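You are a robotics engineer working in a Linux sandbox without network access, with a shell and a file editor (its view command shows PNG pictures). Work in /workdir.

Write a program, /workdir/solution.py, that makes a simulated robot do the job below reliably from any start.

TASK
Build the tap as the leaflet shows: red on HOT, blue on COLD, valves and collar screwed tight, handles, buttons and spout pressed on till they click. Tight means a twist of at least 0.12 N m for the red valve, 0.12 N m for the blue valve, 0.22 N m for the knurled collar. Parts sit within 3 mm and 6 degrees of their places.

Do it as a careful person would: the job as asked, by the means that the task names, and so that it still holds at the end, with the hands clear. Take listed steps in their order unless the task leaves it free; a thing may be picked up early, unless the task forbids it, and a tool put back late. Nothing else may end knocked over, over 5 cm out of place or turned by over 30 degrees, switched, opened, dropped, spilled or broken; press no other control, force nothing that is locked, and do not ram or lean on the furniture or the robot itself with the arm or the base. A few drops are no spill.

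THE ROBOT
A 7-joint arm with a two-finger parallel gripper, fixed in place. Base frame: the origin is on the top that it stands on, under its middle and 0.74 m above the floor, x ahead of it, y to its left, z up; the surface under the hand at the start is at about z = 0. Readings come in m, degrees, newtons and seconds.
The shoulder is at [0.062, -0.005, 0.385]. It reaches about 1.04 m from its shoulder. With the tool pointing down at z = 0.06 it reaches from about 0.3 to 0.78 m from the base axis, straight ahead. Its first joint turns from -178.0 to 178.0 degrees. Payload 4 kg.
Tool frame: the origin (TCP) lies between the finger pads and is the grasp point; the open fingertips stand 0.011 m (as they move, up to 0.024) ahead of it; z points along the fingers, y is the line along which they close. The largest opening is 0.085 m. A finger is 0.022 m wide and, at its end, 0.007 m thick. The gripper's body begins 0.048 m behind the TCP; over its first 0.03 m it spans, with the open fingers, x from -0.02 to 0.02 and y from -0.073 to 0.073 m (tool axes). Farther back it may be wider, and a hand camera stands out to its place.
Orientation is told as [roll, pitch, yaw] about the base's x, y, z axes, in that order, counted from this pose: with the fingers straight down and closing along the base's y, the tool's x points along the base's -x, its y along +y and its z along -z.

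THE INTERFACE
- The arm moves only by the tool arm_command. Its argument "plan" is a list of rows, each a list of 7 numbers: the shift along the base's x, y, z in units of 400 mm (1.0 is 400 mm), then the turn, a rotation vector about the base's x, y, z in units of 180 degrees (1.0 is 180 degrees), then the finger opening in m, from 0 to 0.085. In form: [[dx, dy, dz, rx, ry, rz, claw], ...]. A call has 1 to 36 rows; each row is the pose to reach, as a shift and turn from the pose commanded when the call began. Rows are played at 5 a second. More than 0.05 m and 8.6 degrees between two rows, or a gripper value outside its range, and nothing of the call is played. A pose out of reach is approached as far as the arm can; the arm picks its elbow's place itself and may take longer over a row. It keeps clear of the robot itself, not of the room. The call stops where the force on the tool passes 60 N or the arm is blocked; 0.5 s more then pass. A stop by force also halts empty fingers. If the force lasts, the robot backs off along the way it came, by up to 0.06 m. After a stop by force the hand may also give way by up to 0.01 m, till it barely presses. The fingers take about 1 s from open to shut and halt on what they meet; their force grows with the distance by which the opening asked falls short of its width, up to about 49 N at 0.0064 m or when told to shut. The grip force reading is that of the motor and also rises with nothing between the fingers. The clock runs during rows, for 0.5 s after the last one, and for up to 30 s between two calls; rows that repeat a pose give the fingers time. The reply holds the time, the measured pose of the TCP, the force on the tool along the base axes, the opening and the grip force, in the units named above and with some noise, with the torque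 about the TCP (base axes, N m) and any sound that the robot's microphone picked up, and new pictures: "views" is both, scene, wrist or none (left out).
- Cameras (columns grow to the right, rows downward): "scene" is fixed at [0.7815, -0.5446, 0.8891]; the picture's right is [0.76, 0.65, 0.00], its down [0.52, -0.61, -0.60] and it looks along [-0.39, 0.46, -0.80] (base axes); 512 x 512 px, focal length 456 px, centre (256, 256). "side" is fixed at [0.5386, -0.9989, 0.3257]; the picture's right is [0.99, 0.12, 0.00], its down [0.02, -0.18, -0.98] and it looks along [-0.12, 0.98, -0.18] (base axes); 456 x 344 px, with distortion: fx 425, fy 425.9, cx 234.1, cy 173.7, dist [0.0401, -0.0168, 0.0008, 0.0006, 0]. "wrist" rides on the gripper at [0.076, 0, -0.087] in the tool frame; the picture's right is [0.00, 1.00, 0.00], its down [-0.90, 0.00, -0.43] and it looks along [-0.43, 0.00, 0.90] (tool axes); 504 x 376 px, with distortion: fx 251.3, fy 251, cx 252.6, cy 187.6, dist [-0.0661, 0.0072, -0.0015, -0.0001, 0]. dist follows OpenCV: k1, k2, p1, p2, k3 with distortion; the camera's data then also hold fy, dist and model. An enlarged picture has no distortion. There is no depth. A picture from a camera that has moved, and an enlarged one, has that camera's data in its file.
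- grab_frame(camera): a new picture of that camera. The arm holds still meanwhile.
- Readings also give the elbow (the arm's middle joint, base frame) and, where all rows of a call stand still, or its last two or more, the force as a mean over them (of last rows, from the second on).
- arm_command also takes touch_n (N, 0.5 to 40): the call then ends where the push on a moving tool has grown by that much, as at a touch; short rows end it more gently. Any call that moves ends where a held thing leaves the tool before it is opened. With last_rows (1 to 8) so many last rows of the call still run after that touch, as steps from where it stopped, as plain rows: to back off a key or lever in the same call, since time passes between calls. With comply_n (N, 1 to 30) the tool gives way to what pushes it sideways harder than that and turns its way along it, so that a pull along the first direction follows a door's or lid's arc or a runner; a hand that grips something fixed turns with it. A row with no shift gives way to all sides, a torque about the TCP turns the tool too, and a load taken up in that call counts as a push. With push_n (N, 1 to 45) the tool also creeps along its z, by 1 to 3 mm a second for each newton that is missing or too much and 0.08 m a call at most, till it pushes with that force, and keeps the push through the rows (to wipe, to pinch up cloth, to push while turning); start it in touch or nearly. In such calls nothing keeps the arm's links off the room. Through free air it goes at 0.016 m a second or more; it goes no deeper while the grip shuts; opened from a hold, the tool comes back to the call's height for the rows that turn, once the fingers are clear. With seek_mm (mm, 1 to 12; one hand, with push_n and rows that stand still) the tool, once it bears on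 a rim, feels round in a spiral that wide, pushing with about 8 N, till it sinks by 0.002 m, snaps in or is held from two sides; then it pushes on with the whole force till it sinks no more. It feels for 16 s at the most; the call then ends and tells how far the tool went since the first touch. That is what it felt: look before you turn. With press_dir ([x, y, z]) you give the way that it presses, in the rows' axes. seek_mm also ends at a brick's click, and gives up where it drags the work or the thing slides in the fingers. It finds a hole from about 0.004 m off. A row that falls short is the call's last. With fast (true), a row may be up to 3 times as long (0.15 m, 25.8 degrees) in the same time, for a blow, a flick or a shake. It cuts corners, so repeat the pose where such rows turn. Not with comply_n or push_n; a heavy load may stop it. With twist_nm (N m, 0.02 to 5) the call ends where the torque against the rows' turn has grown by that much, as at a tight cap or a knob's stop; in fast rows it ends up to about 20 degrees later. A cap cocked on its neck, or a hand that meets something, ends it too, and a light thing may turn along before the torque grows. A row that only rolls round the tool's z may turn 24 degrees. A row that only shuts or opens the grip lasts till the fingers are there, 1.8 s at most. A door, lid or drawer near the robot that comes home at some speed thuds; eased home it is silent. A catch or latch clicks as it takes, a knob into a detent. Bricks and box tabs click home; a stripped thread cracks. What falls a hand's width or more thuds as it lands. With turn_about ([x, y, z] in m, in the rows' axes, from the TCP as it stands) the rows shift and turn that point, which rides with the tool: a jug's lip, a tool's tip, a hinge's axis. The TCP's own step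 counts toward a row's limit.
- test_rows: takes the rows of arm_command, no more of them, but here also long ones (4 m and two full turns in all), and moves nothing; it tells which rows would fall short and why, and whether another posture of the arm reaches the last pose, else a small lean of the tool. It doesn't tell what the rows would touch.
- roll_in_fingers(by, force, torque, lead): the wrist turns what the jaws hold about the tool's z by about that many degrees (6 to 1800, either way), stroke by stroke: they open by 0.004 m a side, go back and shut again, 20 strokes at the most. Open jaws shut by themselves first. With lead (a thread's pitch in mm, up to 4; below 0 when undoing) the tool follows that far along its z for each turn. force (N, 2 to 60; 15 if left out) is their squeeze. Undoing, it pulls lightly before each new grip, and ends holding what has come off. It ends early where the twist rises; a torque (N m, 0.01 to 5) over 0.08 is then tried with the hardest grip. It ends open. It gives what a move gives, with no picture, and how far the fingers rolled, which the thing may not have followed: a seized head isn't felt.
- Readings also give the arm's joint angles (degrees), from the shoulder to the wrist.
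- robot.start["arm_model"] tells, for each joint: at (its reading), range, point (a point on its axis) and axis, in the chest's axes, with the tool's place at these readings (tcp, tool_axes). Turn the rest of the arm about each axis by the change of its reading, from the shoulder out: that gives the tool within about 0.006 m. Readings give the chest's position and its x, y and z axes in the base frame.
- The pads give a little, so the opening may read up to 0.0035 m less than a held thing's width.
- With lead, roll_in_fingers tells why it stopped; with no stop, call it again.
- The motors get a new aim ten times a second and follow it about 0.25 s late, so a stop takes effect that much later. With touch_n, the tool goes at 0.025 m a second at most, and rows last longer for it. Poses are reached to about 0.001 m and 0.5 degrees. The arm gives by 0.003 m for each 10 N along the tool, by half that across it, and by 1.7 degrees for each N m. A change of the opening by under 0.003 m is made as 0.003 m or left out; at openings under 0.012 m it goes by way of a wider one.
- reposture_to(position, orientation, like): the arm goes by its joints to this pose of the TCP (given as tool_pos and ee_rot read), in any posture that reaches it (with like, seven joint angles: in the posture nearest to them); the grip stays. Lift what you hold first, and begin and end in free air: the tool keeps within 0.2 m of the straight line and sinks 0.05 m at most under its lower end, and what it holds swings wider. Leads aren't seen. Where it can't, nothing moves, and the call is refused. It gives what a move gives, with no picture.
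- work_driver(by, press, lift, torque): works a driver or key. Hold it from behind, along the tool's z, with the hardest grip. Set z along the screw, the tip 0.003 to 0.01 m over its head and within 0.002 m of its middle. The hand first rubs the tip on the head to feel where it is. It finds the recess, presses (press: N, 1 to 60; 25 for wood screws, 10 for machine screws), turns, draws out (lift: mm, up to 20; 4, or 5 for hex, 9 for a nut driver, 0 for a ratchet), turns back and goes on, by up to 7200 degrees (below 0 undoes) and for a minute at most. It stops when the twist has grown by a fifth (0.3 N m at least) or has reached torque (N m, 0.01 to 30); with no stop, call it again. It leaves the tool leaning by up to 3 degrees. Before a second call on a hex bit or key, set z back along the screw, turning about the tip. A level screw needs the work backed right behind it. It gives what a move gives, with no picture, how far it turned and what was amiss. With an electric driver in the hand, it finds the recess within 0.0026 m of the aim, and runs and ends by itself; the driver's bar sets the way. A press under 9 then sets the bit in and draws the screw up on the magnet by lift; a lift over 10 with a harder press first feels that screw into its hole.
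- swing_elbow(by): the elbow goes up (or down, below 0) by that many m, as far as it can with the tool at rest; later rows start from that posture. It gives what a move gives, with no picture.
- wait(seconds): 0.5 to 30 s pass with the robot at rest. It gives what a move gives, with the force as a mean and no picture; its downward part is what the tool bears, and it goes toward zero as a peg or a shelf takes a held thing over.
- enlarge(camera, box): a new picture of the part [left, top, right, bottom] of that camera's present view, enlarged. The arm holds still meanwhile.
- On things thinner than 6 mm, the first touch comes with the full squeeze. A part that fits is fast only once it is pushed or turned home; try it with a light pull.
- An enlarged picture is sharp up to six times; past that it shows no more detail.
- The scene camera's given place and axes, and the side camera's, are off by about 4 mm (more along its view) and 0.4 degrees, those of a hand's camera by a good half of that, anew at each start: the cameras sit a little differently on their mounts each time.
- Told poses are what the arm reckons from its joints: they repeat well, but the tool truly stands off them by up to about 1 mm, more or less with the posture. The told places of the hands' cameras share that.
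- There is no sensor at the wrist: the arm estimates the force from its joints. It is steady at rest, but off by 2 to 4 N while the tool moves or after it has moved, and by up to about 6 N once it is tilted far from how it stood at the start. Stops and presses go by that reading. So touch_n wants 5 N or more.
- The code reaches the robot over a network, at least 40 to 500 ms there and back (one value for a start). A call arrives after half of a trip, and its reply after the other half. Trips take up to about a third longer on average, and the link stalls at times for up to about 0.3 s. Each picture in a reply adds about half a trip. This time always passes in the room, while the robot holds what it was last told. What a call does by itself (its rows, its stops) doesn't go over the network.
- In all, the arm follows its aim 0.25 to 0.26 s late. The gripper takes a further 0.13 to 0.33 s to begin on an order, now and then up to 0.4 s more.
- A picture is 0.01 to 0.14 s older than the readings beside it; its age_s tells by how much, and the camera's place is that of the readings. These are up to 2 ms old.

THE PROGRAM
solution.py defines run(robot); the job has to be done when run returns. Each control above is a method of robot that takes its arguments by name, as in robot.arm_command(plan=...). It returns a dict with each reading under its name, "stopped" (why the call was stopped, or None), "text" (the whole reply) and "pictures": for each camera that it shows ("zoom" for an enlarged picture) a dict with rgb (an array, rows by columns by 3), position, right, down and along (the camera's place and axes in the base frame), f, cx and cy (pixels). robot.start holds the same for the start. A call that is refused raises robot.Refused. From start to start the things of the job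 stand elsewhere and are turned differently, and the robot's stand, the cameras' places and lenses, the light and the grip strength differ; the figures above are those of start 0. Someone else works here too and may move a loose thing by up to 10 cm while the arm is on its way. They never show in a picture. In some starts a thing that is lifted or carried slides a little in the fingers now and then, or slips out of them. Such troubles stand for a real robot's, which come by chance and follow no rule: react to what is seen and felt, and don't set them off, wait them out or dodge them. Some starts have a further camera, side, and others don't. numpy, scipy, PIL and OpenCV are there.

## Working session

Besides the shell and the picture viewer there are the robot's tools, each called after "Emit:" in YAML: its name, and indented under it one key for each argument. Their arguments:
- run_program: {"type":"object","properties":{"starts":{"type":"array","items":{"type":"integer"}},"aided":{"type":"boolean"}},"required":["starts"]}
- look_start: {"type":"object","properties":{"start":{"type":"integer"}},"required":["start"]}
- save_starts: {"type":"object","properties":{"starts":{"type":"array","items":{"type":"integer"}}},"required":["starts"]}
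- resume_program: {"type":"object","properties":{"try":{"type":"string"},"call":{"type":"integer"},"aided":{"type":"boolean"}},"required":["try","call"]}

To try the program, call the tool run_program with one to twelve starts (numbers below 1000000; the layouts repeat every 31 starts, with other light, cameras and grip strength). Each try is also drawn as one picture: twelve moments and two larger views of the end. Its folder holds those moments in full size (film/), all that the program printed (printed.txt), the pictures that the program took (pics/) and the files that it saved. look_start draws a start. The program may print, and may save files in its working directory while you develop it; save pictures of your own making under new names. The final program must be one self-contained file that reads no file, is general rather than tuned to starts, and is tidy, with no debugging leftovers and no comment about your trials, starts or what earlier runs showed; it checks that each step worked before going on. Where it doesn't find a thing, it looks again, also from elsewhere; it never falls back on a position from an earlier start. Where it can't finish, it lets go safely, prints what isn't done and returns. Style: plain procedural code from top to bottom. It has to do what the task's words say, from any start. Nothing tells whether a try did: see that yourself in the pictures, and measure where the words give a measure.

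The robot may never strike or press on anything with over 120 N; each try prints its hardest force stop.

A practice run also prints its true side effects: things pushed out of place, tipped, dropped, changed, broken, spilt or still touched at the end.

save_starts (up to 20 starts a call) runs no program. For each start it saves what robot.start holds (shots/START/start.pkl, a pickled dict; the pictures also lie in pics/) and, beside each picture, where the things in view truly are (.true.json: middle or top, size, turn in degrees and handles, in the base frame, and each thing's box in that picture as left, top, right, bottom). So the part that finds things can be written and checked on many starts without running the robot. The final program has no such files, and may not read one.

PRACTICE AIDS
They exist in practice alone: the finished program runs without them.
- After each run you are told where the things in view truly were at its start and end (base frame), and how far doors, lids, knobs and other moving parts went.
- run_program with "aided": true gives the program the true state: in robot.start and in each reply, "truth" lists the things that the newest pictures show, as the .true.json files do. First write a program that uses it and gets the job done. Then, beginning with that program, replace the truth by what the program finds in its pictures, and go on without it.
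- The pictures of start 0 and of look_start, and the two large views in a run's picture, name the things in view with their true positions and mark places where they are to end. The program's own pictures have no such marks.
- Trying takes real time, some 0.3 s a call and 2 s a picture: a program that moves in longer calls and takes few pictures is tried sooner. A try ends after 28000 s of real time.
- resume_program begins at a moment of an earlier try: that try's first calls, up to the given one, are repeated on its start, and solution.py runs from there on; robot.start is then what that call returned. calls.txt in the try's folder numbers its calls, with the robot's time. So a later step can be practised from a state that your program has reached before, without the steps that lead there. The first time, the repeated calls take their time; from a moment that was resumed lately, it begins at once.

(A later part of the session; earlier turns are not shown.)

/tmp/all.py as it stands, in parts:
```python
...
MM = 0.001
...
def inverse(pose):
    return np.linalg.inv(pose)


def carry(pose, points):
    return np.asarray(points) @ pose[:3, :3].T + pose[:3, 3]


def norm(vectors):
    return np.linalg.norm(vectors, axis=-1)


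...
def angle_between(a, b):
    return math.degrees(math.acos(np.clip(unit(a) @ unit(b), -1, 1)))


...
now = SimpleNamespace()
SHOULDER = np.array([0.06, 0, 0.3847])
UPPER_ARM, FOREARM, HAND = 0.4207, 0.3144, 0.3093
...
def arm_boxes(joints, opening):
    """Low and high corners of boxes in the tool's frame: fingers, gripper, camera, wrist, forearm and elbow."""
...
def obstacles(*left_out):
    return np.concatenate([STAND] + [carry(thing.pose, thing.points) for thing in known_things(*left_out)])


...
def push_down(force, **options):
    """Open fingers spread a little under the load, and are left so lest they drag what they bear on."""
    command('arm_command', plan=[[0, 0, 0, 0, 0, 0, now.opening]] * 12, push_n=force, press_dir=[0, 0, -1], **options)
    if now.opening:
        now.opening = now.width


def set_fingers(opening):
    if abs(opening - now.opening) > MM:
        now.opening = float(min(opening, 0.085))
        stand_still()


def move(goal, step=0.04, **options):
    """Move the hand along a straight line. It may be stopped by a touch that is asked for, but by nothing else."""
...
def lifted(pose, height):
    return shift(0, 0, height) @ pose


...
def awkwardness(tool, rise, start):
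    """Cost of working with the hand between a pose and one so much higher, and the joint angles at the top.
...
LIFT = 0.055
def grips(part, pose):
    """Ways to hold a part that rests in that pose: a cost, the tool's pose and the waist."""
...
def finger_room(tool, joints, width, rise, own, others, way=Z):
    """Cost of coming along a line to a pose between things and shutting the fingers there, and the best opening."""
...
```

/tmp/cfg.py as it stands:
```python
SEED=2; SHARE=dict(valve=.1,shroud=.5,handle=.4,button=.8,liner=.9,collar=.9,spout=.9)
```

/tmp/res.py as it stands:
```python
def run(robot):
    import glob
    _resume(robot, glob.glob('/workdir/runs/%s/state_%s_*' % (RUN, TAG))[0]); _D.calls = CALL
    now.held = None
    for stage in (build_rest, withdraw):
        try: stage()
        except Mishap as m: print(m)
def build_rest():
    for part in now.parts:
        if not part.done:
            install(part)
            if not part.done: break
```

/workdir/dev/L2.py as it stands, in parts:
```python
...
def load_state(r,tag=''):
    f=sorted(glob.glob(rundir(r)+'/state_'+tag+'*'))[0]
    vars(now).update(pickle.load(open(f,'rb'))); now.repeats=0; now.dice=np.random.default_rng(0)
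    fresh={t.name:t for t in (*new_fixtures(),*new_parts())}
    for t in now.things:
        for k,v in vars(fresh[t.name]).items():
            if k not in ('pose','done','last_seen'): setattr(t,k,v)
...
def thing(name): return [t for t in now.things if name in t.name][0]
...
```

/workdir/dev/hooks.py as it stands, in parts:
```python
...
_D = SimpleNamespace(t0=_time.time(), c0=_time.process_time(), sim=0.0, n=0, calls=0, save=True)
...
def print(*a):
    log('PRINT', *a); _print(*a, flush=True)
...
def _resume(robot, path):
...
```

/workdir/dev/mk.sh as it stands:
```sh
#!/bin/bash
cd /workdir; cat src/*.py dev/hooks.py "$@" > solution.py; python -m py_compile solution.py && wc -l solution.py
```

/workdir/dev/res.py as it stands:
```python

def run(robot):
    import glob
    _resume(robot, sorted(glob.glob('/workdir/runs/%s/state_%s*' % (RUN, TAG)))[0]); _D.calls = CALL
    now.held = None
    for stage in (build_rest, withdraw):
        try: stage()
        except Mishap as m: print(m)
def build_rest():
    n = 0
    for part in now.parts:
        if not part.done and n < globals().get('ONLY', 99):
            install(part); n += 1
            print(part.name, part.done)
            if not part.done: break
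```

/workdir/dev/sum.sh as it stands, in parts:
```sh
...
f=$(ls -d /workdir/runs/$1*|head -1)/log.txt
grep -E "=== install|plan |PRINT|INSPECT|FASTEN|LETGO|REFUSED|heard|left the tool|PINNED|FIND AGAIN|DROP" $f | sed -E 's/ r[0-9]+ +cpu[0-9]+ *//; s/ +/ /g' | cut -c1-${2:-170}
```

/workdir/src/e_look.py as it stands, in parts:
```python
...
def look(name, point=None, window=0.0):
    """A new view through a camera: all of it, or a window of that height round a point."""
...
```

```bash
cd /workdir; grep -H "heard" runs/0[345]*/log.txt | grep -v "push_n" | grep -v "roll_" | sed -E 's/ r[0-9]+ +cpu[0-9]+ *//; s/ +/ /g; s/J \[[^]]*\]//' | grep -E "snap|click|pop" | cut -c1-200 | tail -60; ls dev
```

```text
runs/032_start9/log.txt:[1053 c407] . arm_c 3 (-0.2 -4.5 220.9 | yaw 91.1 tilt 0.0) w20.8 F [-0.6 1.3 -3.4]  >> heard: pop
runs/033_start12/log.txt:[ 863 c374] . arm_c 3 (-0.4 -5.0 221.1 | yaw 89.2 tilt 0.1) w20.8 F [-0.3 1.5 -2.4]  >> heard: pop
runs/033_start13/log.txt:[1426 c530] . arm_c 3 (0.4 -4.1 227.0 | yaw -78.8 tilt 0.8) w20.7 F [ 2.3 0.7 -1.5]  >> heard: pop
runs/035_start13/log.txt:[1172 c449] . arm_c 3 (0.5 -2.9 219.4 | yaw 89.1 tilt 0.5) w20.7 F [ 2.6 -0.8 -0.7]  >> heard: pop
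runs/035_start13/log.txt:[1237 c485] . arm_c 3 (0.4 -2.6 218.8 | yaw 88.3 tilt 0.5) w20.7 F [ 0.5 0. -1. ]  >> heard: pop
runs/035_start13/log.txt:[1300 c523] . arm_c 3 (0.9 -2.6 219.0 | yaw -91.3 tilt 0.3) w20.7 F [ 2. -0.9 -1.5]  >> heard: pop
runs/035_start13/log.txt:[1358 c560] . arm_c 3 (0.2 -2.0 218.9 | yaw -90.7 tilt 0.0) w20.7 F [ 1. -1.7 -0.5]  >> heard: pop
runs/035_start13/log.txt:[1421 c593] . arm_c 3 (0.0 0.4 222.6 | yaw 89.5 tilt 15.4) w20.7 F [ 1. -2.1 -1.3]  >> heard: pop
runs/035_start13/log.txt:[1481 c629] . arm_c 3 (0.7 -2.8 219.6 | yaw 88.6 tilt 0.4) w20.7 F [ 1.6 0.6 -0.6]  >> heard: pop
runs/053_start143/log.txt:[ 789 c325] . arm_c 1 (-90.4 2.5 142.7 | yaw -56.6 tilt 0.1) w34.4 F [-0.7 -0.1 1.4]  >> heard: snap
L.py
L2.py
again.py
b1.py
ba0.py
ba1.py
base.py
c1.py
c2.py
c3.py
c4.py
cal0.npy
e1.py
e10.py
e11.py
e12.py
e2.py
e3.py
e4.py
e5.py
e6.py
e7.py
e8.py
e9.py
ed.py
edg.py
ex.py
f1.py
f2.py
f3.py
f4.py
f5.py
f6.py
hooks.py
k1.py
lay.py
lay2.py
map.py
mc.py
mcall.sh
mcsum.sh
mk.sh
mock.py
mon.py
p1.py
p10.py
p2.py
p3.py
p4.py
p5.py
p6.py
p7.py
p8.py
p9.py
pins.py
places.npy
pr.py
prof.py
q1.py
q2.py
r_all.py
r_know.py
r_t.py
real.py
rep.py
res.py
rs.sh
seg.sh
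shp.py
sim.py
stress.py
sum.sh
t1.py
tr.py
tum.py
ut.py
why.py
zz.py
```

```bash
cd /workdir; for s in 24 55 86 117; do ls -d runs/*_start$s 2>/dev/null; done; for d in runs/*_start24; do grep -H "plan spout" $d/log.txt | cut -c1-230; done; cat dev/rs.sh
```

```text
runs/046_start24
#!/bin/bash
# rs.sh RUN TAG CALL [ONLY]
cd /workdir; echo "RUN,TAG,CALL,ONLY='$1','$2',$3,${4:-1}" > /tmp/cfg.py; dev/mk.sh /tmp/cfg.py dev/res.pygrep: runs/046_start24/log.txt: No such file or directory
```

```bash
cd /workdir; cat runs/046_start24/printed.txt; cat dev/why.py dev/L2.py dev/res.py; sed -n 1,60p dev/mock.py; sed -n 318,336p runs/053_start143/calls.txt; ls runs/053_start143/pics | sed -n '1,400p' | awk -F_ '$1>=315 && $1<=337' | tr '\n' ' '
```

```text
blue valve on COLD: it is not where it was
spout: it sits differently in the fingers
The tap is built.
sys_argv=list(__import__('sys').argv); __import__('sys').argv=['x']
exec(open('/workdir/dev/sim.py').read()); print=builtins.print
def which(tool,boxes,pts,lim=0.003):
    local=carry(inverse(tool),pts); out=[]
    for i,(lo,hi) in enumerate(boxes):
        d=norm(np.maximum(np.maximum(lo-local,local-hi),0)); j=d.argmin()
        if d[j]<lim: out.append((i,float(round(d[j]/MM,1))))
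    return out
def why(part,limit=30):
    print('==',part.name,P(part.pose),np.round(centre_of(part),3))
    for t in known_things(part):
        d=norm(carry(t.pose,t.points)-centre_of(part)).min()
        if d<0.1: print('   near',t.name,round(d/MM))
    others=obstacles(part); n=0; own=carry(part.pose,part.points)
    for extra,tool,place in grips(part,part.pose):
        if extra>place.cost+1.5: continue
        c,j=awkwardness(tool,LIFT,now.joints)
        if j is None: continue
        n+=1
        if n>limit: break
        print('  x%.1f w%.0f %.0f/%.1f awk %.1f head %.1f'%(extra,place.width/MM,angle_between(tool[:3,2],-Z),tool[2,0],c,headroom(tool,arm_boxes(j,place.width))/MM),which(tool,arm_boxes(j,place.width+.006),others),'own',which(tool,arm_boxes(j,place.width+.003),own,1e-9),finger_room(tool,j,place.width,LIFT,own,others))
    print('reachable',n)
if __name__=='__main__' and sys_argv[0].endswith('why.py'):
    for tag in sys_argv[1:]: why(reload(tag))
import glob,json,sys,os,pickle,re,time
sys.path.insert(0,'/workdir/dev')
src=''.join(open(f).read() for f in sorted(glob.glob('/workdir/src/[a-y]_*.py')))
open('/tmp/all.py','w').write(src); exec(compile(src,'/tmp/all.py','exec'))
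from PIL import Image
np.set_printoptions(precision=4,suppress=True,linewidth=200)
NOARM=block((0,1),(0,1),(-900,-899),PLAIN)
def rundir(r): return glob.glob('/workdir/runs/'+r+'*')[0]
def loadp(f):
    p=json.load(open(f.replace('.png','.json'))); p['rgb']=np.array(Image.open(f).convert('RGB')); return p
def load_state(r,tag=''):
    f=sorted(glob.glob(rundir(r)+'/state_'+tag+'*'))[0]
    vars(now).update(pickle.load(open(f,'rb'))); now.repeats=0; now.dice=np.random.default_rng(0)
    fresh={t.name:t for t in (*new_fixtures(),*new_parts())}
    for t in now.things:
        for k,v in vars(fresh[t.name]).items():
            if k not in ('pose','done','last_seen'): setattr(t,k,v)
def V(r,n,cam=None):
    calls=[int(l.split()[0]) for l in open(rundir(r)+'/calls.txt') if 'enlarge' in l]
    p=loadp(sorted(glob.glob(rundir(r)+'/pics/*_zoom.png'),key=lambda f:int(os.path.basename(f).split('_')[0]))[calls.index(n)])
    cam=cam or ('scene' if p['rgb'].shape[0]==512 else 'wrist')
    c=now.cameras[cam]; v=new_view(p,camera_pose(p)@c.fix,c.grey,NOARM); v.camera=cam; return v
def thing(name): return [t for t in now.things if name in t.name][0]
def overlay(view,meshes,k=1,sp=3,cover=None):
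    im=cv2.resize(view.rgb,None,fx=k,fy=k,interpolation=cv2.INTER_CUBIC)
    for m in meshes:
        pts,n=contour(view,m,sp,cover)
        if len(pts)==0: continue
        uv=pixels(view,pts); o,w=edge_offsets(view,uv,n,1.0)
        for (u,v),ww in zip(uv*k,w):
            cv2.circle(im,(int((u-.5)*16),int((v-.5)*16)),8,(0,255,0) if ww>0.4 else (255,0,255),-1,cv2.LINE_AA,4)
    return im
def montage(ims,out='/tmp/a.png',cols=3,labels=None):
    h=max(i.shape[0] for i in ims); w=max(i.shape[1] for i in ims)
    rows=(len(ims)+cols-1)//cols
    M=np.zeros((rows*h,cols*w,3),np.uint8)
    for k,i in enumerate(ims):
        if labels is not None:
            i=np.ascontiguousarray(i).copy(); cv2.putText(i,str(labels[k]),(4,16),0,0.5,(0,0,0),3); cv2.putText(i,str(labels[k]),(4,16),0,0.5,(255,255,0),1)
        M[(k//cols)*h:(k//cols)*h+i.shape[0],(k%cols)*w:(k%cols)*w+i.shape[1]]=i
    Image.fromarray(M).save(out)
def P(pose):
    pose=inverse(now.tap.pose)@pose
    return '(%.1f %.1f %.1f | yaw %.1f tilt %.1f)' % (*(pose[:3, 3] / MM), heading(pose[:, 0]), angle_between(pose[:3, 2], Z))
def likes(r,word):
    out=[]
    for l in open(glob.glob(rundir(r)+'/log.txt')[0] if glob.glob(rundir(r)+'/log.txt') else rundir(r)+'/printed.txt'):
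        m=re.search(r' c(\d+) .* like (\w+) (.*?) ([\d.]+) \(',l)
        if m and word in m[3]: out.append((int(m[1]),m[2],m[3],float(m[4])))
    return out

def run(robot):
    import glob
    _resume(robot, sorted(glob.glob('/workdir/runs/%s/state_%s*' % (RUN, TAG)))[0]); _D.calls = CALL
    now.held = None
    for stage in (build_rest, withdraw):
        try: stage()
        except Mishap as m: print(m)
def build_rest():
    n = 0
    for part in now.parts:
        if not part.done and n < globals().get('ONLY', 99):
            install(part); n += 1
            print(part.name, part.done)
            if not part.done: break
exec(open('/workdir/dev/L2.py').read())
TR=[]
def command(control, aim=None, **k):
    if control=='reposture_to':
        for j in np.linspace(now.joints,np.array(k['like']),6): TR.append(tool_pose(j)[:3,3])
        now.joints=np.array(k['like'])
    else:
        ps=postures(aim)
        if ps: now.joints=min(ps,key=lambda p:joint_span(p,now.joints))
        TR.append(aim[:3,3])
    now.tool=now.aim=aim; now.stop=None
def carry_part(part, verbose=True):
    """returns True when on the tap"""
    t=time.time()
    g=plan_pick(part)
    if not g:
        d=plan_drag(part)
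        if not d: raise Mishap('no drag')
        now.width=now.opening=0; travel(lifted(d[0],LIFT),d[1])
        print('%-20s plan %4.1fs DRAG'%(part.name,time.time()-t),'%.0f/%.1f'%(angle_between(d[0][:3,2],-Z),d[0][2,0]),np.round(inverse(now.tap.pose)[:3,:3]@d[2]/MM)); part.pose=shift(d[2])@part.pose; return False
    T=part.pose@inverse(g.hold); tp=time.time()-t
    now.width=now.opening=g.opening
    travel(lifted(T,LIFT),g.joints)
    now.held,now.hold,now.width,now.held_width=part,g.hold,g.width,g.width
    tg=(part.detour,LIFT) if part.detour else seats(part)
    c,put=choose_put(part,g.hold,g.width,*tg,g.joints,obstacles(part)); T2=put.target@inverse(g.hold)
    TR.clear(); t=time.time()
    try: travel(lifted(T2,put.rise),put.joints)
    finally: now.held=None
    tr=np.array(TR)
    if verbose: print('%-20s plan %4.1fs route %.1fs'%(part.name,tp,time.time()-t),'DETOUR %s'%P(put.target) if part.detour else '', 'pick %.0f/%.1f w%.0f'%(angle_between(T[:3,2],-Z),T[2,0],g.width/MM),'put %.0f/%.1f cost %.1f'%(angle_between(T2[:3,2],-Z),T2[2,0],c),'top %.0f end %.0f len %.0f'%(tr[:,2].max()/MM,tr[-1,2]/MM,norm(np.diff(tr,axis=0)).sum()/MM),flush=True)
    part.pose=put.target
    return not part.detour
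if __name__=='__main__' and 'mock' in sys.argv[0]:
  for r in sys.argv[1:]:
    load_state(r); print('==',r)
    for part in now.parts:
        try:
            for _ in range(3):
                if carry_part(part): break
        except Mishap as e: print(part.name,e)
        part.pose=seats(part)[0][0]@shift(0,0,part.home-part.landing); part.done=True
318 781.4 s enlarge
319 781.8 s enlarge
320 783.8 s arm_command
321 784.1 s enlarge
322 784.4 s enlarge
323 786.5 s arm_command
324 788.1 s arm_command
325 789.6 s arm_command
326 790.9 s arm_command
327 792.3 s arm_command
328 793.2 s arm_command
329 793.5 s enlarge
330 796.4 s arm_command
331 797.3 s arm_command
332 800.4 s arm_command
333 801.6 s arm_command
334 803.4 s arm_command
335 804.3 s arm_command
336 804.6 s enlarge
315_zoom.json 315_zoom.png 318_zoom.json 318_zoom.png 325_zoom.json 325_zoom.png 326_zoom.json 326_zoom.png 328_zoom.json 328_zoom.png 329_zoom.json 329_zoom.png 331_zoom.json 331_zoom.png 332_zoom.json 332_zoom.png 335_zoom.json 335_zoom.png 
```

View /workdir/runs/053_start148/film.png

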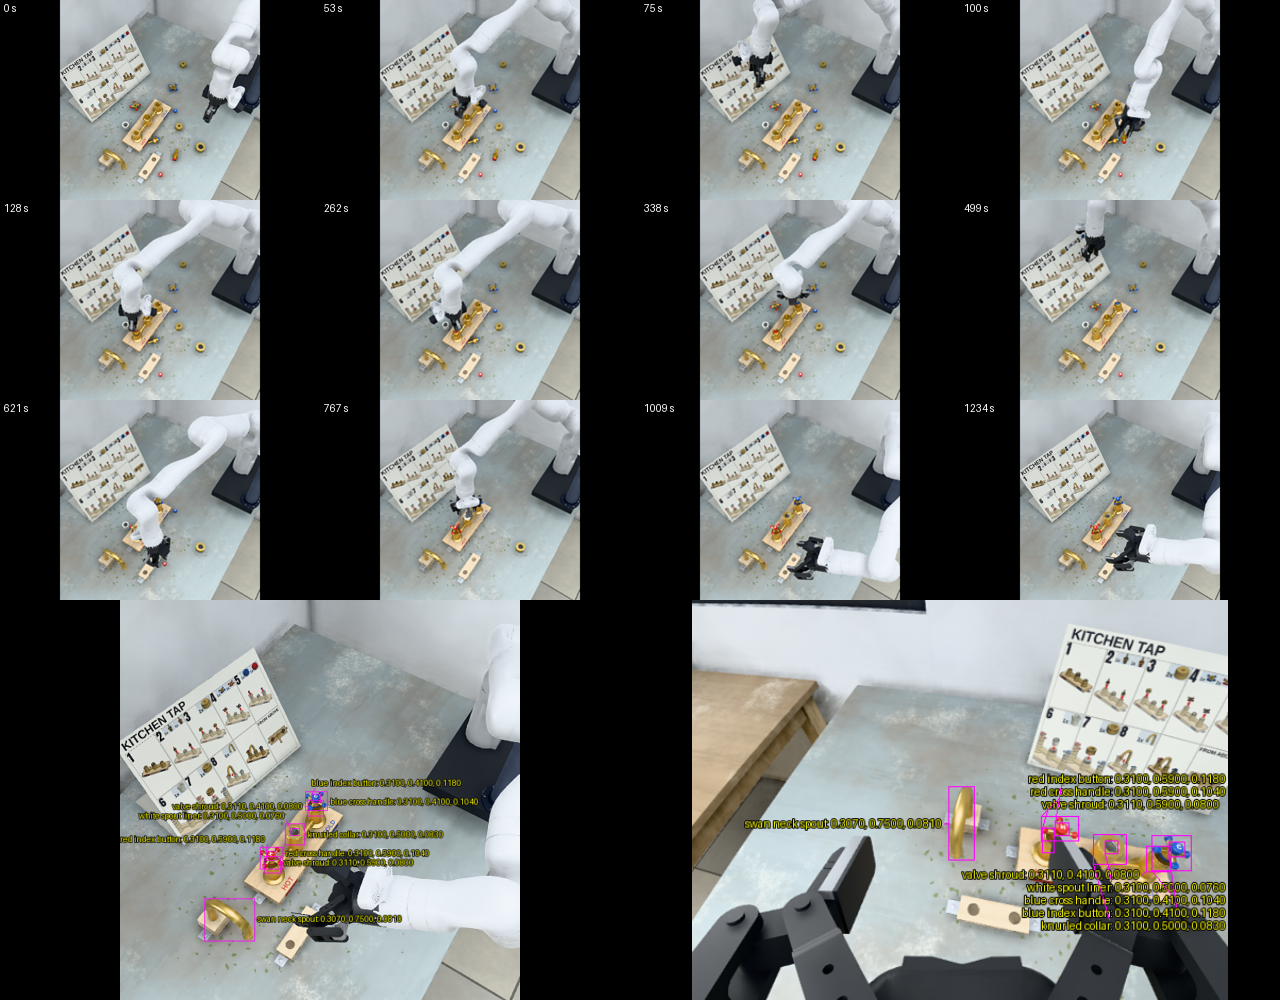

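```bash
cd /workdir; cat > /tmp/g1.py <<'E'
exec(open('/workdir/dev/mock.py').read().split("if __name__")[0])
load_state('053_start148','10')
part=thing('spout'); print(part.pose, now.joints)
others=obstacles(part); own=carry(part.pose,part.points)
def which(tool,boxes,pts,lim=0.003):
    local=carry(inverse(tool),pts); out=[]
    for i,(lo,hi) in enumerate(boxes):
        d=norm(np.maximum(np.maximum(lo-local,local-hi),0)); j=d.argmin()
        if d[j]<lim: out.append((i,float(round(d[j]/MM,1))))
    return out
n=0
for extra,tool,place in grips(part,part.pose):
    if extra>place.cost+0.1: continue
    c,j=awkwardness(tool,LIFT,now.joints)
    wrist=tool[:3,3]-HAND*tool[:3,2]-SHOULDER
    top=lifted(tool,LIFT); wt=top[:3,3]-HAND*top[:3,2]-SHOULDER
    if norm(wrist)<0.75: print(np.round(place.centre/MM),'x%.1f'%extra,'tilt %.0f camup %.2f'%(angle_between(tool[:3,2],-Z),tool[2,0]),'reach %.3f %.3f'%(norm(wrist),norm(wt)),'awk %.1f'%c, None if j is None else (np.round(j), which(tool,arm_boxes(j,place.width+.003),own,1e-9), finger_room(tool,j,place.width,LIFT,own,others)))
print(2*0+math.sqrt(UPPER_ARM**2+FOREARM**2+2*UPPER_ARM*FOREARM*math.cos(math.radians(12))))
E
python /tmp/g1.py | cut -c1-220 | head -70
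```

```text
[[-0.0123  0.9952 -0.097   0.367 ]
 [-0.9998 -0.011   0.0139  0.7474]
 [ 0.0128  0.0971  0.9952  0.0066]
 [ 0.      0.      0.      1.    ]] [ 73.1  50.3  17.7  80.9 -17.3  51.6 -91.3]
[ 0.  0. 75.] x3.0 tilt 30 camup 0.50 reach 0.733 0.734 awk inf None
[ 0.  0. 75.] x3.0 tilt 45 camup 0.71 reach 0.709 0.705 awk 2.4 (array([ 84.,  77.,   0.,  33.,  49.,  63., -89.]), [(6, 0.0), (8, 0.0), (9, 0.0)], (inf, None))
[ 0.  0. 75.] x3.0 tilt 60 camup 0.87 reach 0.700 0.691 awk 3.9 (array([  88.,   80.,    0.,   40.,   69.,   63., -108.]), [(8, 0.0), (9, 0.0)], (inf, None))
[ 0.  0. 75.] x3.0 tilt 30 camup 0.50 reach 0.701 0.702 awk 1.2 (array([ 78.,  72.,   0.,  35.,  29.,  58., -60.]), [(4, 0.0), (6, 0.0), (7, 0.0), (8, 0.0)], (inf, None))
[ 0.  0. 75.] x3.0 tilt 45 camup 0.71 reach 0.660 0.657 awk 2.4 (array([ 82.,  68.,   0.,  54.,  57.,  44., -89.]), [(6, 0.0), (7, 0.0), (8, 0.0), (9, 0.0)], (inf, None))
[ 0.  0. 75.] x3.0 tilt 60 camup 0.86 reach 0.638 0.629 awk 4.1 (array([  85.,   71.,    0.,   63.,   87.,   47., -120.]), [(7, 0.0), (8, 0.0), (9, 0.0)], (inf, None))
[ 0.  0. 75.] x3.0 tilt 16 camup 0.26 reach 0.741 0.744 awk inf None
[ 0.  0. 75.] x3.0 tilt 30 camup 0.50 reach 0.673 0.674 awk 1.2 (array([ 76.,  67.,   0.,  48.,  27.,  45., -46.]), [(4, 0.0), (6, 0.0), (7, 0.0), (8, 0.0)], (inf, None))
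[ 0.  0. 75.] x3.0 tilt 45 camup 0.70 reach 0.619 0.616 awk 2.6 (array([ 78.,  63.,   0.,  67.,  68.,  29., -88.]), [(6, 0.0), (7, 0.0), (8, 0.0)], (inf, None))
[ 0.  0. 75.] x3.0 tilt 60 camup 0.86 reach 0.587 0.577 awk 4.3 (array([  81.,   66.,    0.,   78.,  114.,   37., -136.]), [(7, 0.0), (8, 0.0)], (inf, None))
[ 0.  0. 75.] x3.0 tilt 16 camup 0.26 reach 0.728 0.731 awk inf None
[ 0.  0. 75.] x3.0 tilt 30 camup 0.50 reach 0.653 0.654 awk 1.4 (array([ 73.,  64.,   0.,  55.,  20.,  34., -26.]), [(6, 0.0), (7, 0.0), (8, 0.0)], (inf, None))
[ 0.  0. 75.] x3.0 tilt 45 camup 0.70 reach 0.591 0.588 awk 3.2 (array([ 74.,  60.,   0.,  75.,  84.,  14., -91.]), [(6, 0.0), (7, 0.0), (8, 0.0)], (inf, None))
[ 0.  0. 75.] x3.0 tilt 60 camup 0.86 reach 0.554 0.543 awk 4.2 (array([ 74.,  63.,   0.,  86., -31., -32.,  24.]), [(7, 0.0), (8, 0.0)], (inf, None))
[ 0.  0. 75.] x3.0 tilt 16 camup 0.26 reach 0.719 0.722 awk 1.0 (array([70., 75.,  0., 22.,  5., 67.,  4.]), [(4, 0.0), (6, 0.0), (7, 0.0), (8, 0.0)], (inf, None))
[ 0.  0. 75.] x3.0 tilt 30 camup 0.50 reach 0.643 0.644 awk 1.6 (array([69., 62.,  0., 58.,  5., 29.,  3.]), [(4, 0.0), (6, 0.0), (7, 0.0), (8, 0.0)], (inf, None))
[ 0.  0. 75.] x3.0 tilt 45 camup 0.70 reach 0.582 0.578 awk 3.6 (array([68., 59.,  0., 77., 15., -2., -6.]), [(6, 0.0), (7, 0.0), (8, 0.0)], (inf, None))
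[ 0.  0. 75.] x3.0 tilt 60 camup 0.86 reach 0.545 0.534 awk 4.0 (array([ 67.,  63.,   0.,  88.,   7., -31.,   2.]), [], (inf, None))
[ 0.  0. 75.] x3.0 tilt 16 camup 0.26 reach 0.716 0.719 awk 1.2 (array([68., 74.,  0., 24., -0., 65., 22.]), [(4, 0.0), (6, 0.0), (7, 0.0), (8, 0.0)], (inf, None))
[ 0.  0. 75.] x3.0 tilt 30 camup 0.50 reach 0.647 0.647 awk 1.9 (array([ 65.,  63.,   0.,  57., -14.,  31.,  36.]), [(6, 0.0), (7, 0.0)], (inf, None))
[ 0.  0. 75.] x3.0 tilt 45 camup 0.70 reach 0.593 0.589 awk 3.2 (array([ 62.,  60.,   0.,  74.,  97., -15., -74.]), [], (inf, None))
[ 0.  0. 75.] x3.0 tilt 60 camup 0.86 reach 0.564 0.554 awk 4.0 (array([ 59.,  64.,   0.,  83.,  46., -33., -20.]), [], (inf, None))
[ 0.  0. 75.] x3.0 tilt 16 camup 0.26 reach 0.722 0.725 awk 1.3 (array([66., 76.,  0., 20., -6., 69., 40.]), [(4, 0.0), (6, 0.0), (7, 0.0), (8, 0.0)], (inf, None))
[ 0.  0. 75.] x3.0 tilt 30 camup 0.50 reach 0.665 0.666 awk 2.1 (array([ 62.,  65.,   0.,  51., -26.,  41.,  60.]), [(6, 0.0)], (inf, None))
[ 0.  0. 75.] x3.0 tilt 45 camup 0.70 reach 0.625 0.621 awk 3.0 (array([ 57.,  64.,   0.,  65., 114., -31., -78.]), [], (inf, None))
[ 0.  0. 75.] x3.0 tilt 60 camup 0.86 reach 0.608 0.598 awk 4.0 (array([ 53.,  68.,   0.,  72.,  79., -41., -41.]), [], (inf, None))
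[ 0.  0. 75.] x3.0 tilt 16 camup 0.26 reach 0.736 0.739 awk inf None
[ 0.  0. 75.] x3.0 tilt 30 camup 0.50 reach 0.697 0.698 awk 2.2 (array([ 59.,  71.,   0.,  37., -29.,  56.,  75.]), [(6, 0.0)], (inf, None))
[ 0.  0. 75.] x3.0 tilt 45 camup 0.70 reach 0.674 0.671 awk 3.0 (array([ 54.,  71.,   0.,  49., 126., -50., -80.]), [], (inf, None))
[ 0.  0. 75.] x3.0 tilt 60 camup 0.86 reach 0.670 0.661 awk 4.2 (array([ 50.,  75.,   0.,  52., 104., -55., -58.]), [], (inf, None))
[ 0.  0. 75.] x3.0 tilt 30 camup 0.50 reach 0.739 0.740 awk inf None
[ 0.  0. 75.] x3.0 tilt 45 camup 0.71 reach 0.734 0.731 awk inf None
[ 0.  0. 75.] x3.0 tilt 60 camup 0.86 reach 0.742 0.734 awk inf None
[ 0.  0. 75.] x3.0 tilt 30 camup -0.50 reach 0.733 0.734 awk inf None
[ 0.  0. 75.] x3.0 tilt 45 camup -0.71 reach 0.709 0.705 awk 2.8 (array([  84.,   77.,    0.,   33., -131.,  -63.,  -89.]), [(2, 0.0), (8, 0.0), (9, 0.0), (10, 0.0)], (inf, None))
[ 0.  0. 75.] x3.0 tilt 30 camup -0.50 reach 0.701 0.702 awk 1.9 (array([  78.,   72.,    0.,   35., -151.,  -58.,  -60.]), [(0, 0.0), (2, 0.0), (3, 0.0), (8, 0.0)], (inf, None))
[ 0.  0. 75.] x3.0 tilt 45 camup -0.71 reach 0.660 0.657 awk 2.7 (array([  82.,   68.,    0.,   54., -123.,  -44.,  -89.]), [(2, 0.0), (3, 0.0), (8, 0.0), (9, 0.0)], (inf, None))
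[ 0.  0. 75.] x3.0 tilt 16 camup -0.26 reach 0.741 0.744 awk inf None
[ 0.  0. 75.] x3.0 tilt 30 camup -0.50 reach 0.673 0.674 awk 2.0 (array([  76.,   67.,    0.,   48., -153.,  -45.,  -46.]), [(0, 0.0), (2, 0.0), (3, 0.0), (8, 0.0)], (inf, None))
[ 0.  0. 75.] x3.0 tilt 45 camup -0.70 reach 0.619 0.616 awk 2.7 (array([  78.,   63.,    0.,   67., -112.,  -29.,  -88.]), [(2, 0.0), (3, 0.0), (8, 0.0)], (inf, None))
[ 0.  0. 75.] x3.0 tilt 16 camup -0.26 reach 0.728 0.731 awk inf None
[ 0.  0. 75.] x3.0 tilt 30 camup -0.50 reach 0.653 0.654 awk 2.0 (array([  73.,   64.,    0.,   55., -160.,  -34.,  -26.]), [(2, 0.0), (3, 0.0), (8, 0.0)], (inf, None))
[ 0.  0. 75.] x3.0 tilt 45 camup -0.70 reach 0.591 0.588 awk 3.0 (array([ 74.,  60.,   0.,  75., -96., -14., -91.]), [(2, 0.0), (3, 0.0), (8, 0.0)], (inf, None))
[ 0.  0. 75.] x3.0 tilt 16 camup -0.26 reach 0.719 0.722 awk inf None
[ 0.  0. 75.] x3.0 tilt 30 camup -0.50 reach 0.643 0.644 awk inf None
[ 0.  0. 75.] x3.0 tilt 45 camup -0.70 reach 0.582 0.578 awk inf None
[ 0.  0. 75.] x3.0 tilt 16 camup -0.26 reach 0.716 0.719 awk 0.8 (array([  68.,   74.,    0.,   24.,   -0.,   65., -158.]), [(0, 0.0), (2, 0.0), (3, 0.0), (8, 0.0)], (inf, None))
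[ 0.  0. 75.] x3.0 tilt 30 camup -0.50 reach 0.647 0.647 awk 1.3 (array([  65.,   63.,    0.,   57.,  -14.,   31., -144.]), [(2, 0.0), (3, 0.0)], (inf, None))
[ 0.  0. 75.] x3.0 tilt 45 camup -0.70 reach 0.593 0.589 awk 2.7 (array([ 62.,  60.,   0.,  74., -83.,  15., -74.]), [], (inf, None))
[ 0.  0. 75.] x3.0 tilt 16 camup -0.26 reach 0.722 0.725 awk 0.8 (array([  66.,   76.,    0.,   20.,   -6.,   69., -140.]), [(0, 0.0), (2, 0.0), (3, 0.0), (8, 0.0)], (inf, None))
[ 0.  0. 75.] x3.0 tilt 30 camup -0.50 reach 0.665 0.666 awk 1.1 (array([  62.,   65.,    0.,   51.,  -26.,   41., -120.]), [(2, 0.0)], (inf, None))
[ 0.  0. 75.] x3.0 tilt 45 camup -0.70 reach 0.625 0.621 awk 2.3 (array([ 57.,  64.,   0.,  65., -66.,  31., -78.]), [], (inf, None))
[ 0.  0. 75.] x3.0 tilt 16 camup -0.26 reach 0.736 0.739 awk inf None
[ 0.  0. 75.] x3.0 tilt 30 camup -0.50 reach 0.697 0.698 awk 1.2 (array([  59.,   71.,    0.,   37.,  -29.,   56., -105.]), [(2, 0.0)], (inf, None))
[ 0.  0. 75.] x3.0 tilt 45 camup -0.70 reach 0.674 0.671 awk 2.1 (array([ 54.,  71.,   0.,  49., -54.,  50., -80.]), [], (inf, None))
[ 0.  0. 75.] x3.0 tilt 30 camup -0.50 reach 0.739 0.740 awk inf None
[ 0.  0. 75.] x3.0 tilt 45 camup -0.71 reach 0.734 0.731 awk inf None
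[ 0.  0. 40.] x4.0 tilt 16 camup 0.26 reach 0.717 0.718 awk 1.2 (array([68., 77.,  0., 25., -1., 62., 23.]), [(8, 0.0), (9, 0.0)], (inf, None))
[ 0.  0. 40.] x4.0 tilt 30 camup 0.50 reach 0.650 0.647 awk 1.9 (array([ 65.,  66.,   0.,  57., -16.,  28.,  38.]), [], (inf, None))
[ 0.  0. 40.] x4.0 tilt 45 camup 0.70 reach 0.599 0.592 awk 3.0 (array([ 62.,  64.,   0.,  74.,  87., -15., -63.]), [], (inf, None))
[ 0.  0. 40.] x4.0 tilt 60 camup 0.86 reach 0.575 0.561 awk 4.0 (array([ 59.,  68.,   0.,  82.,  44., -35., -17.]), [], (inf, None))
[ 0.  0. 40.] x4.0 tilt 16 camup -0.26 reach 0.717 0.718 awk 0.8 (array([  68.,   77.,    0.,   25.,   -1.,   62., -157.]), [(8, 0.0), (9, 0.0)], (inf, None))
[ 0.  0. 40.] x4.0 tilt 30 camup -0.50 reach 0.650 0.647 awk 1.3 (array([  65.,   66.,    0.,   57.,  -16.,   28., -142.]), [(9, 0.0)], (inf, None))
[ 0.  0. 40.] x4.0 tilt 45 camup -0.70 reach 0.599 0.592 awk 2.8 (array([ 62.,  64.,   0.,  74., -93.,  15., -63.]), [], (inf, None))
[  0. -99. 105.] x4.0 tilt 17 camup -0.26 reach 0.706 0.711 awk 0.8 (array([  70.,   70.,    0.,   30.,  -12.,   68., -159.]), [(4, 0.0), (5, 0.0), (6, 0.0), (7, 0.0)], (inf, None))
[  0. -99. 105.] x4.0 tilt 31 camup -0.50 reach 0.632 0.634 awk 1.3 (array([  68.,   59.,    0.,   61.,  -28.,   36., -142.]), [(4, 0.0), (5, 0.0), (6, 0.0)], (inf, None))
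```

```bash
cd /workdir; awk '/=== install red button/,/=== end red button/' runs/053_start143/log.txt | grep -v "look \[" | sed -n '/c27[6-9] /,/c300 /p' | grep -v "like\|match" | tail -48 | cut -c1-200; python - <<'E'
from PIL import Image
import glob
fs=['/workdir/runs/053_start143/fit_%03d.jpg'%i for i in (219,220,224,225,228,230)]
ims=[Image.open(f) for f in fs]
w,h=ims[0].size
M=Image.new('RGB',(3*w,2*h))
for k,i in enumerate(ims): M.paste(i,((k%3)*w,(k//3)*h))
M.save('/tmp/a.png')
E
```

```text
[ 697 c276 r610  cpu99 ]       fit #173 c273 edges 0.30 moved [ 0.1 -0.5 -1.4] [0.1 0.  0.8]
[ 697 c276 r610  cpu99 ]       fit #175 c273 edges 0.79 moved [-0.  -0.  -0.6] [0.2 4.  0.6]
[ 697 c276 r610  cpu99 ]       fit #177 c273 edges 0.51 moved [ 0.  -0.   0.2] [-8.  -0.3 -0.6]
[ 697 c276 r611  cpu99 ]       fit #179 c273 edges 0.78 moved [ 0.9 -0.9 -0.6] [-14.5 -13.9   0.5]
[ 697 c276 r611  cpu99 ]       fit #181 c273 edges 0.36 moved [ 0.  -1.2 -1.6] [-1.1  2.3  1.2]
[ 697 c276 r611  cpu99 ]       fit #183 c273 edges 0.80 moved [ 0.9  0.9 -1.5] [  4.7 -15.5   0.7]
[ 697 c276 r611  cpu99 ]   PINNED red button on HOT (array([141. , 104.1,   7.4]), '(141.0 104.1 -0.6 | yaw 42.1 tilt 0.1)') 
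[ 697 c276 r612  cpu100]   plan red button on HOT tool (141.0 104.1 28.6 | yaw -47.9 tilt 0.1) camup 0.00 width 0.019 open 0.035 J [ -8.  62.   0.  65.   0.  53. -85.] 
[ 709 c277 r616  cpu100]    . arm_c 1 (153.3 85.2 129.8 | yaw -53.3 tilt 0.1) w35.3 F [-0.6 -0.4  1.4] J [-10  58   2  65  -2  57 -87]  
[ 710 c278 r616  cpu100]    . arm_c 2 (141.0 104.8 83.6 | yaw -47.9 tilt 0.1) w35.3 F [-1.6 -1.6  2.5] J [ -8  62   1  66  -1  53 -84]  
[ 710 c279 r617  cpu100]       fit #184 c279 edges 0.76 moved [ 0.3 -0.2  0.3] [ 0.2 -0.1 -0.1]
[ 710 c279 r617  cpu101]     letter (116, np.float32(0.97403264))
[ 712 c280 r618  cpu101]    . arm_c 1 (141.6 104.1 58.7 | yaw -48.0 tilt 0.2) w35.3 F [-1.3 -0.8  1.3] J [ -8  64   1  66  -1  50 -84]  
[ 714 c281 r619  cpu101]    . arm_c 6 (141.2 103.7 28.3 | yaw -48.0 tilt 0.1) w35.3 F [-1.5 -1.8  1.6] J [ -8  67   1  65  -2  48 -84] {'touch_n': 12} 
[ 715 c282 r619  cpu101]    . arm_c 1 (141.3 104.1 29.0 | yaw -48.0 tilt 0.1) w18.7 F [-1.4 -2.1  1.6] J [ -8  67   1  65  -2  48 -84]  
[ 717 c283 r620  cpu101]    . arm_c 3 (141.5 104.0 84.0 | yaw -48.0 tilt 0.1) w18.7 F [-1.6 -0.6  1.9] J [ -8  62   2  66  -2  53 -83]  
[ 717 c283 r621  cpu101]     route 2 0.02
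[ 720 c284 r623  cpu101]    . repos 0 (-90.6 0.2 174.7 | yaw -19.9 tilt 0.3) w18.7 F [-0.5 -0.4  0.2] J [  0  30   0 118  -1  32 -64]  
[ 721 c285 r624  cpu101]    . arm_c 1 (-89.8 -0.3 173.8 | yaw -19.9 tilt 0.2) w18.7 F [-0.9 -1.3  0.5] J [  0  30   0 118  -1  32 -64]  
[ 721 c286 r624  cpu101]   hold before [-0.1  0.  29.2] [ 0.004 -0.002 -1.   ]
[ 721 c287 r625  cpu101]       fit #186 c287 edges 0.24 moved [-1.1  1.  -0.1] [-0.2 -0.2  0. ]
[ 721 c287 r625  cpu101]       fit #188 c287 edges 0.19 moved [ 0.7 -0.9  0.3] [-5.9 -2.5 -0.6]
[ 721 c287 r625  cpu101]   hold [-0.1  0.  29.2] [ 0.004 -0.002 -1.   ]
[ 721 c287 r625  cpu101] PRINT red button on HOT: it cannot be made out between the fingers
[ 723 c288 r626  cpu101]    . arm_c 1 (-90.6 0.3 174.0 | yaw -20.0 tilt 0.4) w18.7 F [ 0.2 -2.  -0.5] J [  1  30   1 118   0  32 -65]  
[ 723 c289 r626  cpu101]   hold before [-0.1  0.  29.2] [ 0.004 -0.002 -1.   ]
[ 723 c290 r627  cpu101]       fit #190 c290 edges 0.25 moved [-1.   0.5 -0.2] [-0.6 -0.9  0.1]
[ 723 c290 r627  cpu101]       fit #192 c290 edges 0.20 moved [ 0.4 -1.   0.6] [-1.2 -0.3 -0.3]
[ 723 c290 r627  cpu101]   hold [-0.1  0.  29.2] [ 0.004 -0.002 -1.   ]
[ 723 c290 r627  cpu101] PRINT red button on HOT: it cannot be made out between the fingers
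[ 725 c291 r628  cpu101]    . arm_c 1 (-90.5 0.2 174.0 | yaw -20.0 tilt 0.4) w18.7 F [ 0.2 -2.  -0.4] J [  1  30   1 118   0  32 -65]  
[ 725 c292 r629  cpu101]   hold before [-0.1  0.  29.2] [ 0.004 -0.002 -1.   ]
[ 725 c293 r629  cpu102]       fit #194 c293 edges 0.31 moved [-1.1  0.3 -0. ] [-0.3 -2.1  0. ]
[ 725 c293 r629  cpu102]       fit #196 c293 edges 0.22 moved [ 0.5 -0.8  0.1] [-2.8 -1.1 -0.3]
[ 725 c293 r629  cpu102]   hold [-0.1  0.  29.2] [ 0.004 -0.002 -1.   ]
[ 725 c293 r629  cpu102] PRINT red button on HOT: it cannot be made out between the fingers
[ 725 c293 r630  cpu102]     route 2 0.02
[ 729 c294 r632  cpu102]    . repos 0 (199.8 -99.4 164.2 | yaw -79.9 tilt 0.2) w18.7 F [-0.4  0.9  1.6] J [-28  50   0  74   0  55 -97]  
[ 730 c295 r633  cpu102]    . arm_c 2 (200.2 -99.4 84.8 | yaw -79.8 tilt 0.2) w18.7 F [ 0.  -1.5  1.1] J [-28  57   1  76   0  46 -96]  
[ 730 c295 r633  cpu102]   hold before [-0.1  0.  29.2] [ 0.004 -0.002 -1.   ]
[ 730 c296 r633  cpu102]       fit #197 c296 edges 0.64 moved [-0.8  0.2 -0.3] [-0.4 -0.3  0. ]
[ 730 c296 r634  cpu103]     letter (-180, np.float32(0.9648398))
[ 730 c296 r634  cpu103]   hold [ 0.2  0.7 29.6] [ 0.001  0.007 -1.   ]
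[ 732 c297 r635  cpu103]    . arm_c 1 (201.8 -99.4 46.1 | yaw -79.8 tilt 0.2) w18.7 F [-1.1 -2.3  0.2] J [-28  61   1  76  -1  43 -96]  
[ 735 c298 r637  cpu103]    . arm_c 10 (200.8 -99.5 28.9 | yaw -79.8 tilt 0.2) w18.7 F [-1.7 -0.1  2. ] J [-28  63   0  76   0  41 -97] {'touch_n': 6} >> stopped in row 10: the force on the tool chang
[ 735 c298 r637  cpu103]   LETGO red button on HOT (200.1 -100.0 -0.7 | yaw -59.8 tilt 0.3)
[ 737 c299 r638  cpu103]    . arm_c 1 (200.8 -99.5 28.8 | yaw -79.8 tilt 0.2) w34.4 F [-1.4 -0.1  1.3] J [-28  63   0  76   0  41 -97]  
[ 738 c300 r638  cpu103]    . arm_c 3 (200.6 -100.0 84.3 | yaw -79.9 tilt 0.5) w34.4 F [-0.4 -2.7  0.1] J [-28  58   0  76   0  47 -96]  
```

View /tmp/a.png

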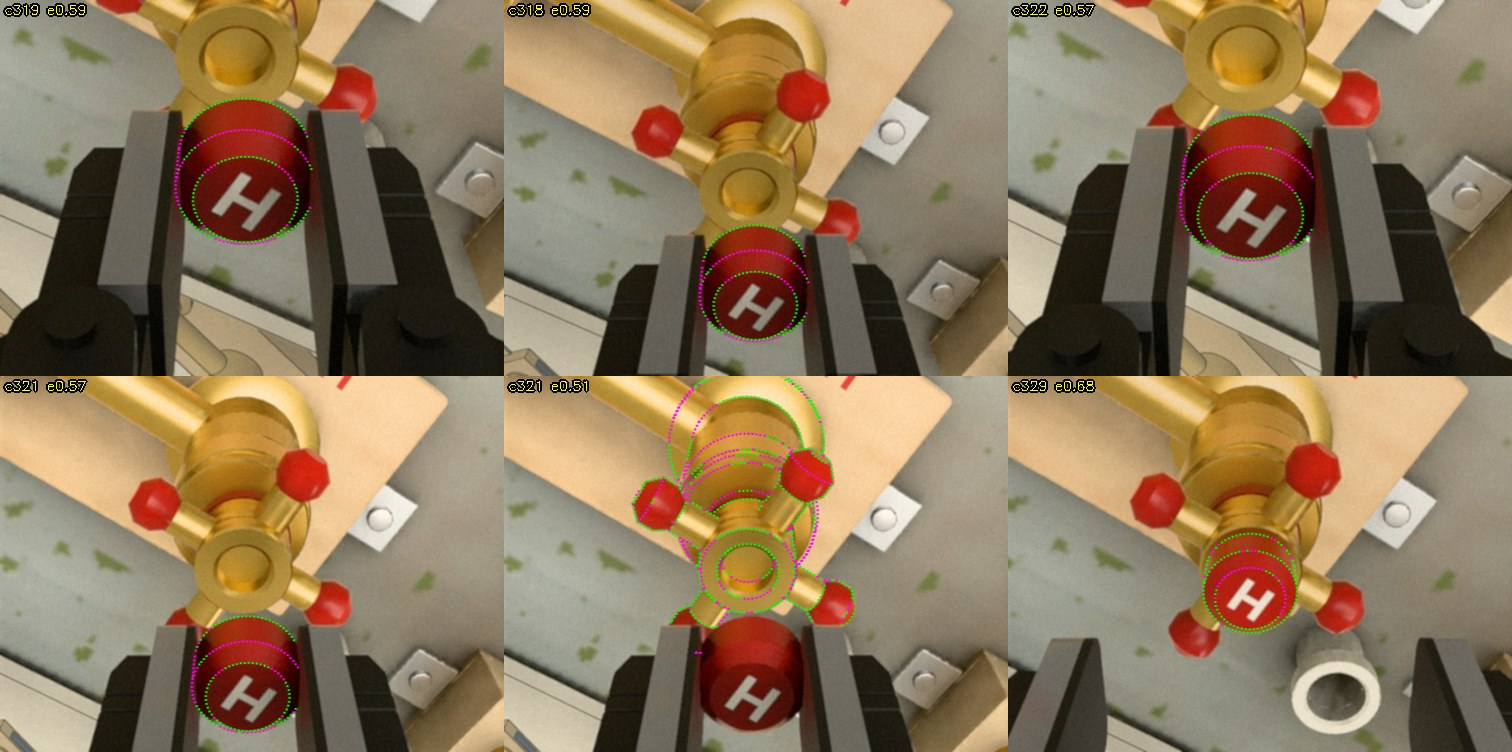

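```bash
cd /workdir; cat > /tmp/x1.py <<'E'

def run(robot):
    import glob
    _resume(robot, sorted(glob.glob('/workdir/runs/053_start143/state_06*'))[0]); _D.calls = 331
    now.held = None; now.opening = 0
    for f in (30, 45, 45):
        push_down(f)
    for _ in range(1):
        move(lifted(now.aim, -3 * MM), step=MM, touch_n=12)
    move(lifted(now.aim, 0.03))
    set_fingers(0.05)
    look('wrist')
E
dev/mk.sh /tmp/x1.py
```

```text
2027 solution.py
```

Emit:
resume_program:
  try: "053_start143"
  call: 331

```text
start 143: the program ran to its end; ended at 816 s after 7 calls; force stops 0; side effects: none; picture: runs/054_start143/film.png
truly, at the start (base frame, m): valve shroud middle [0.63, -0.246, 0.01], turned 153.0 degrees; valve shroud middle [0.279, -0.219, 0.01], turned 14.0 degrees; white spout liner middle [0.428, 0.1, 0.016], turned 81.0 degrees; red valve middle [0.516, -0.174, 0.012], turned 59.0 degrees; red cross handle middle [0.747, -0.172, 0.011], turned -30.0 degrees; red index button middle [0.617, -0.072, 0.008], turned 101.0 degrees; blue valve middle [0.438, -0.127, 0.012], turned 24.0 degrees; blue cross handle middle [0.725, -0.285, 0.011], turned 48.0 degrees; blue index button middle [0.716, -0.383, 0.008], turned 134.0 degrees; knurled collar middle [0.464, -0.272, 0.012], turned -31.0 degrees; swan neck spout middle [0.323, 0.111, 0.081], turned -45.0 degrees
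truly, at the end (base frame, m): valve shroud middle [0.439, -0.001, 0.08], turned -143.0 degrees; valve shroud middle [0.566, -0.127, 0.08], turned 84.0 degrees; white spout liner middle [0.428, 0.1, 0.016], turned 81.0 degrees; red valve middle [0.438, 0.0, 0.078], turned 151.0 degrees; red cross handle middle [0.438, 0.0, 0.104], turned -45.0 degrees; red index button middle [0.438, 0.0, 0.118], turned -45.0 degrees; blue valve middle [0.566, -0.127, 0.078], turned 31.0 degrees; blue cross handle middle [0.566, -0.127, 0.104], turned 45.0 degrees; blue index button middle [0.716, -0.383, 0.008], turned 134.0 degrees; knurled collar middle [0.464, -0.272, 0.012], turned -31.0 degrees; swan neck spout middle [0.323, 0.111, 0.081], turned -45.0 degrees; leaflet middle [0.599, 0.166, 0.133], turned -44.0 degrees
```

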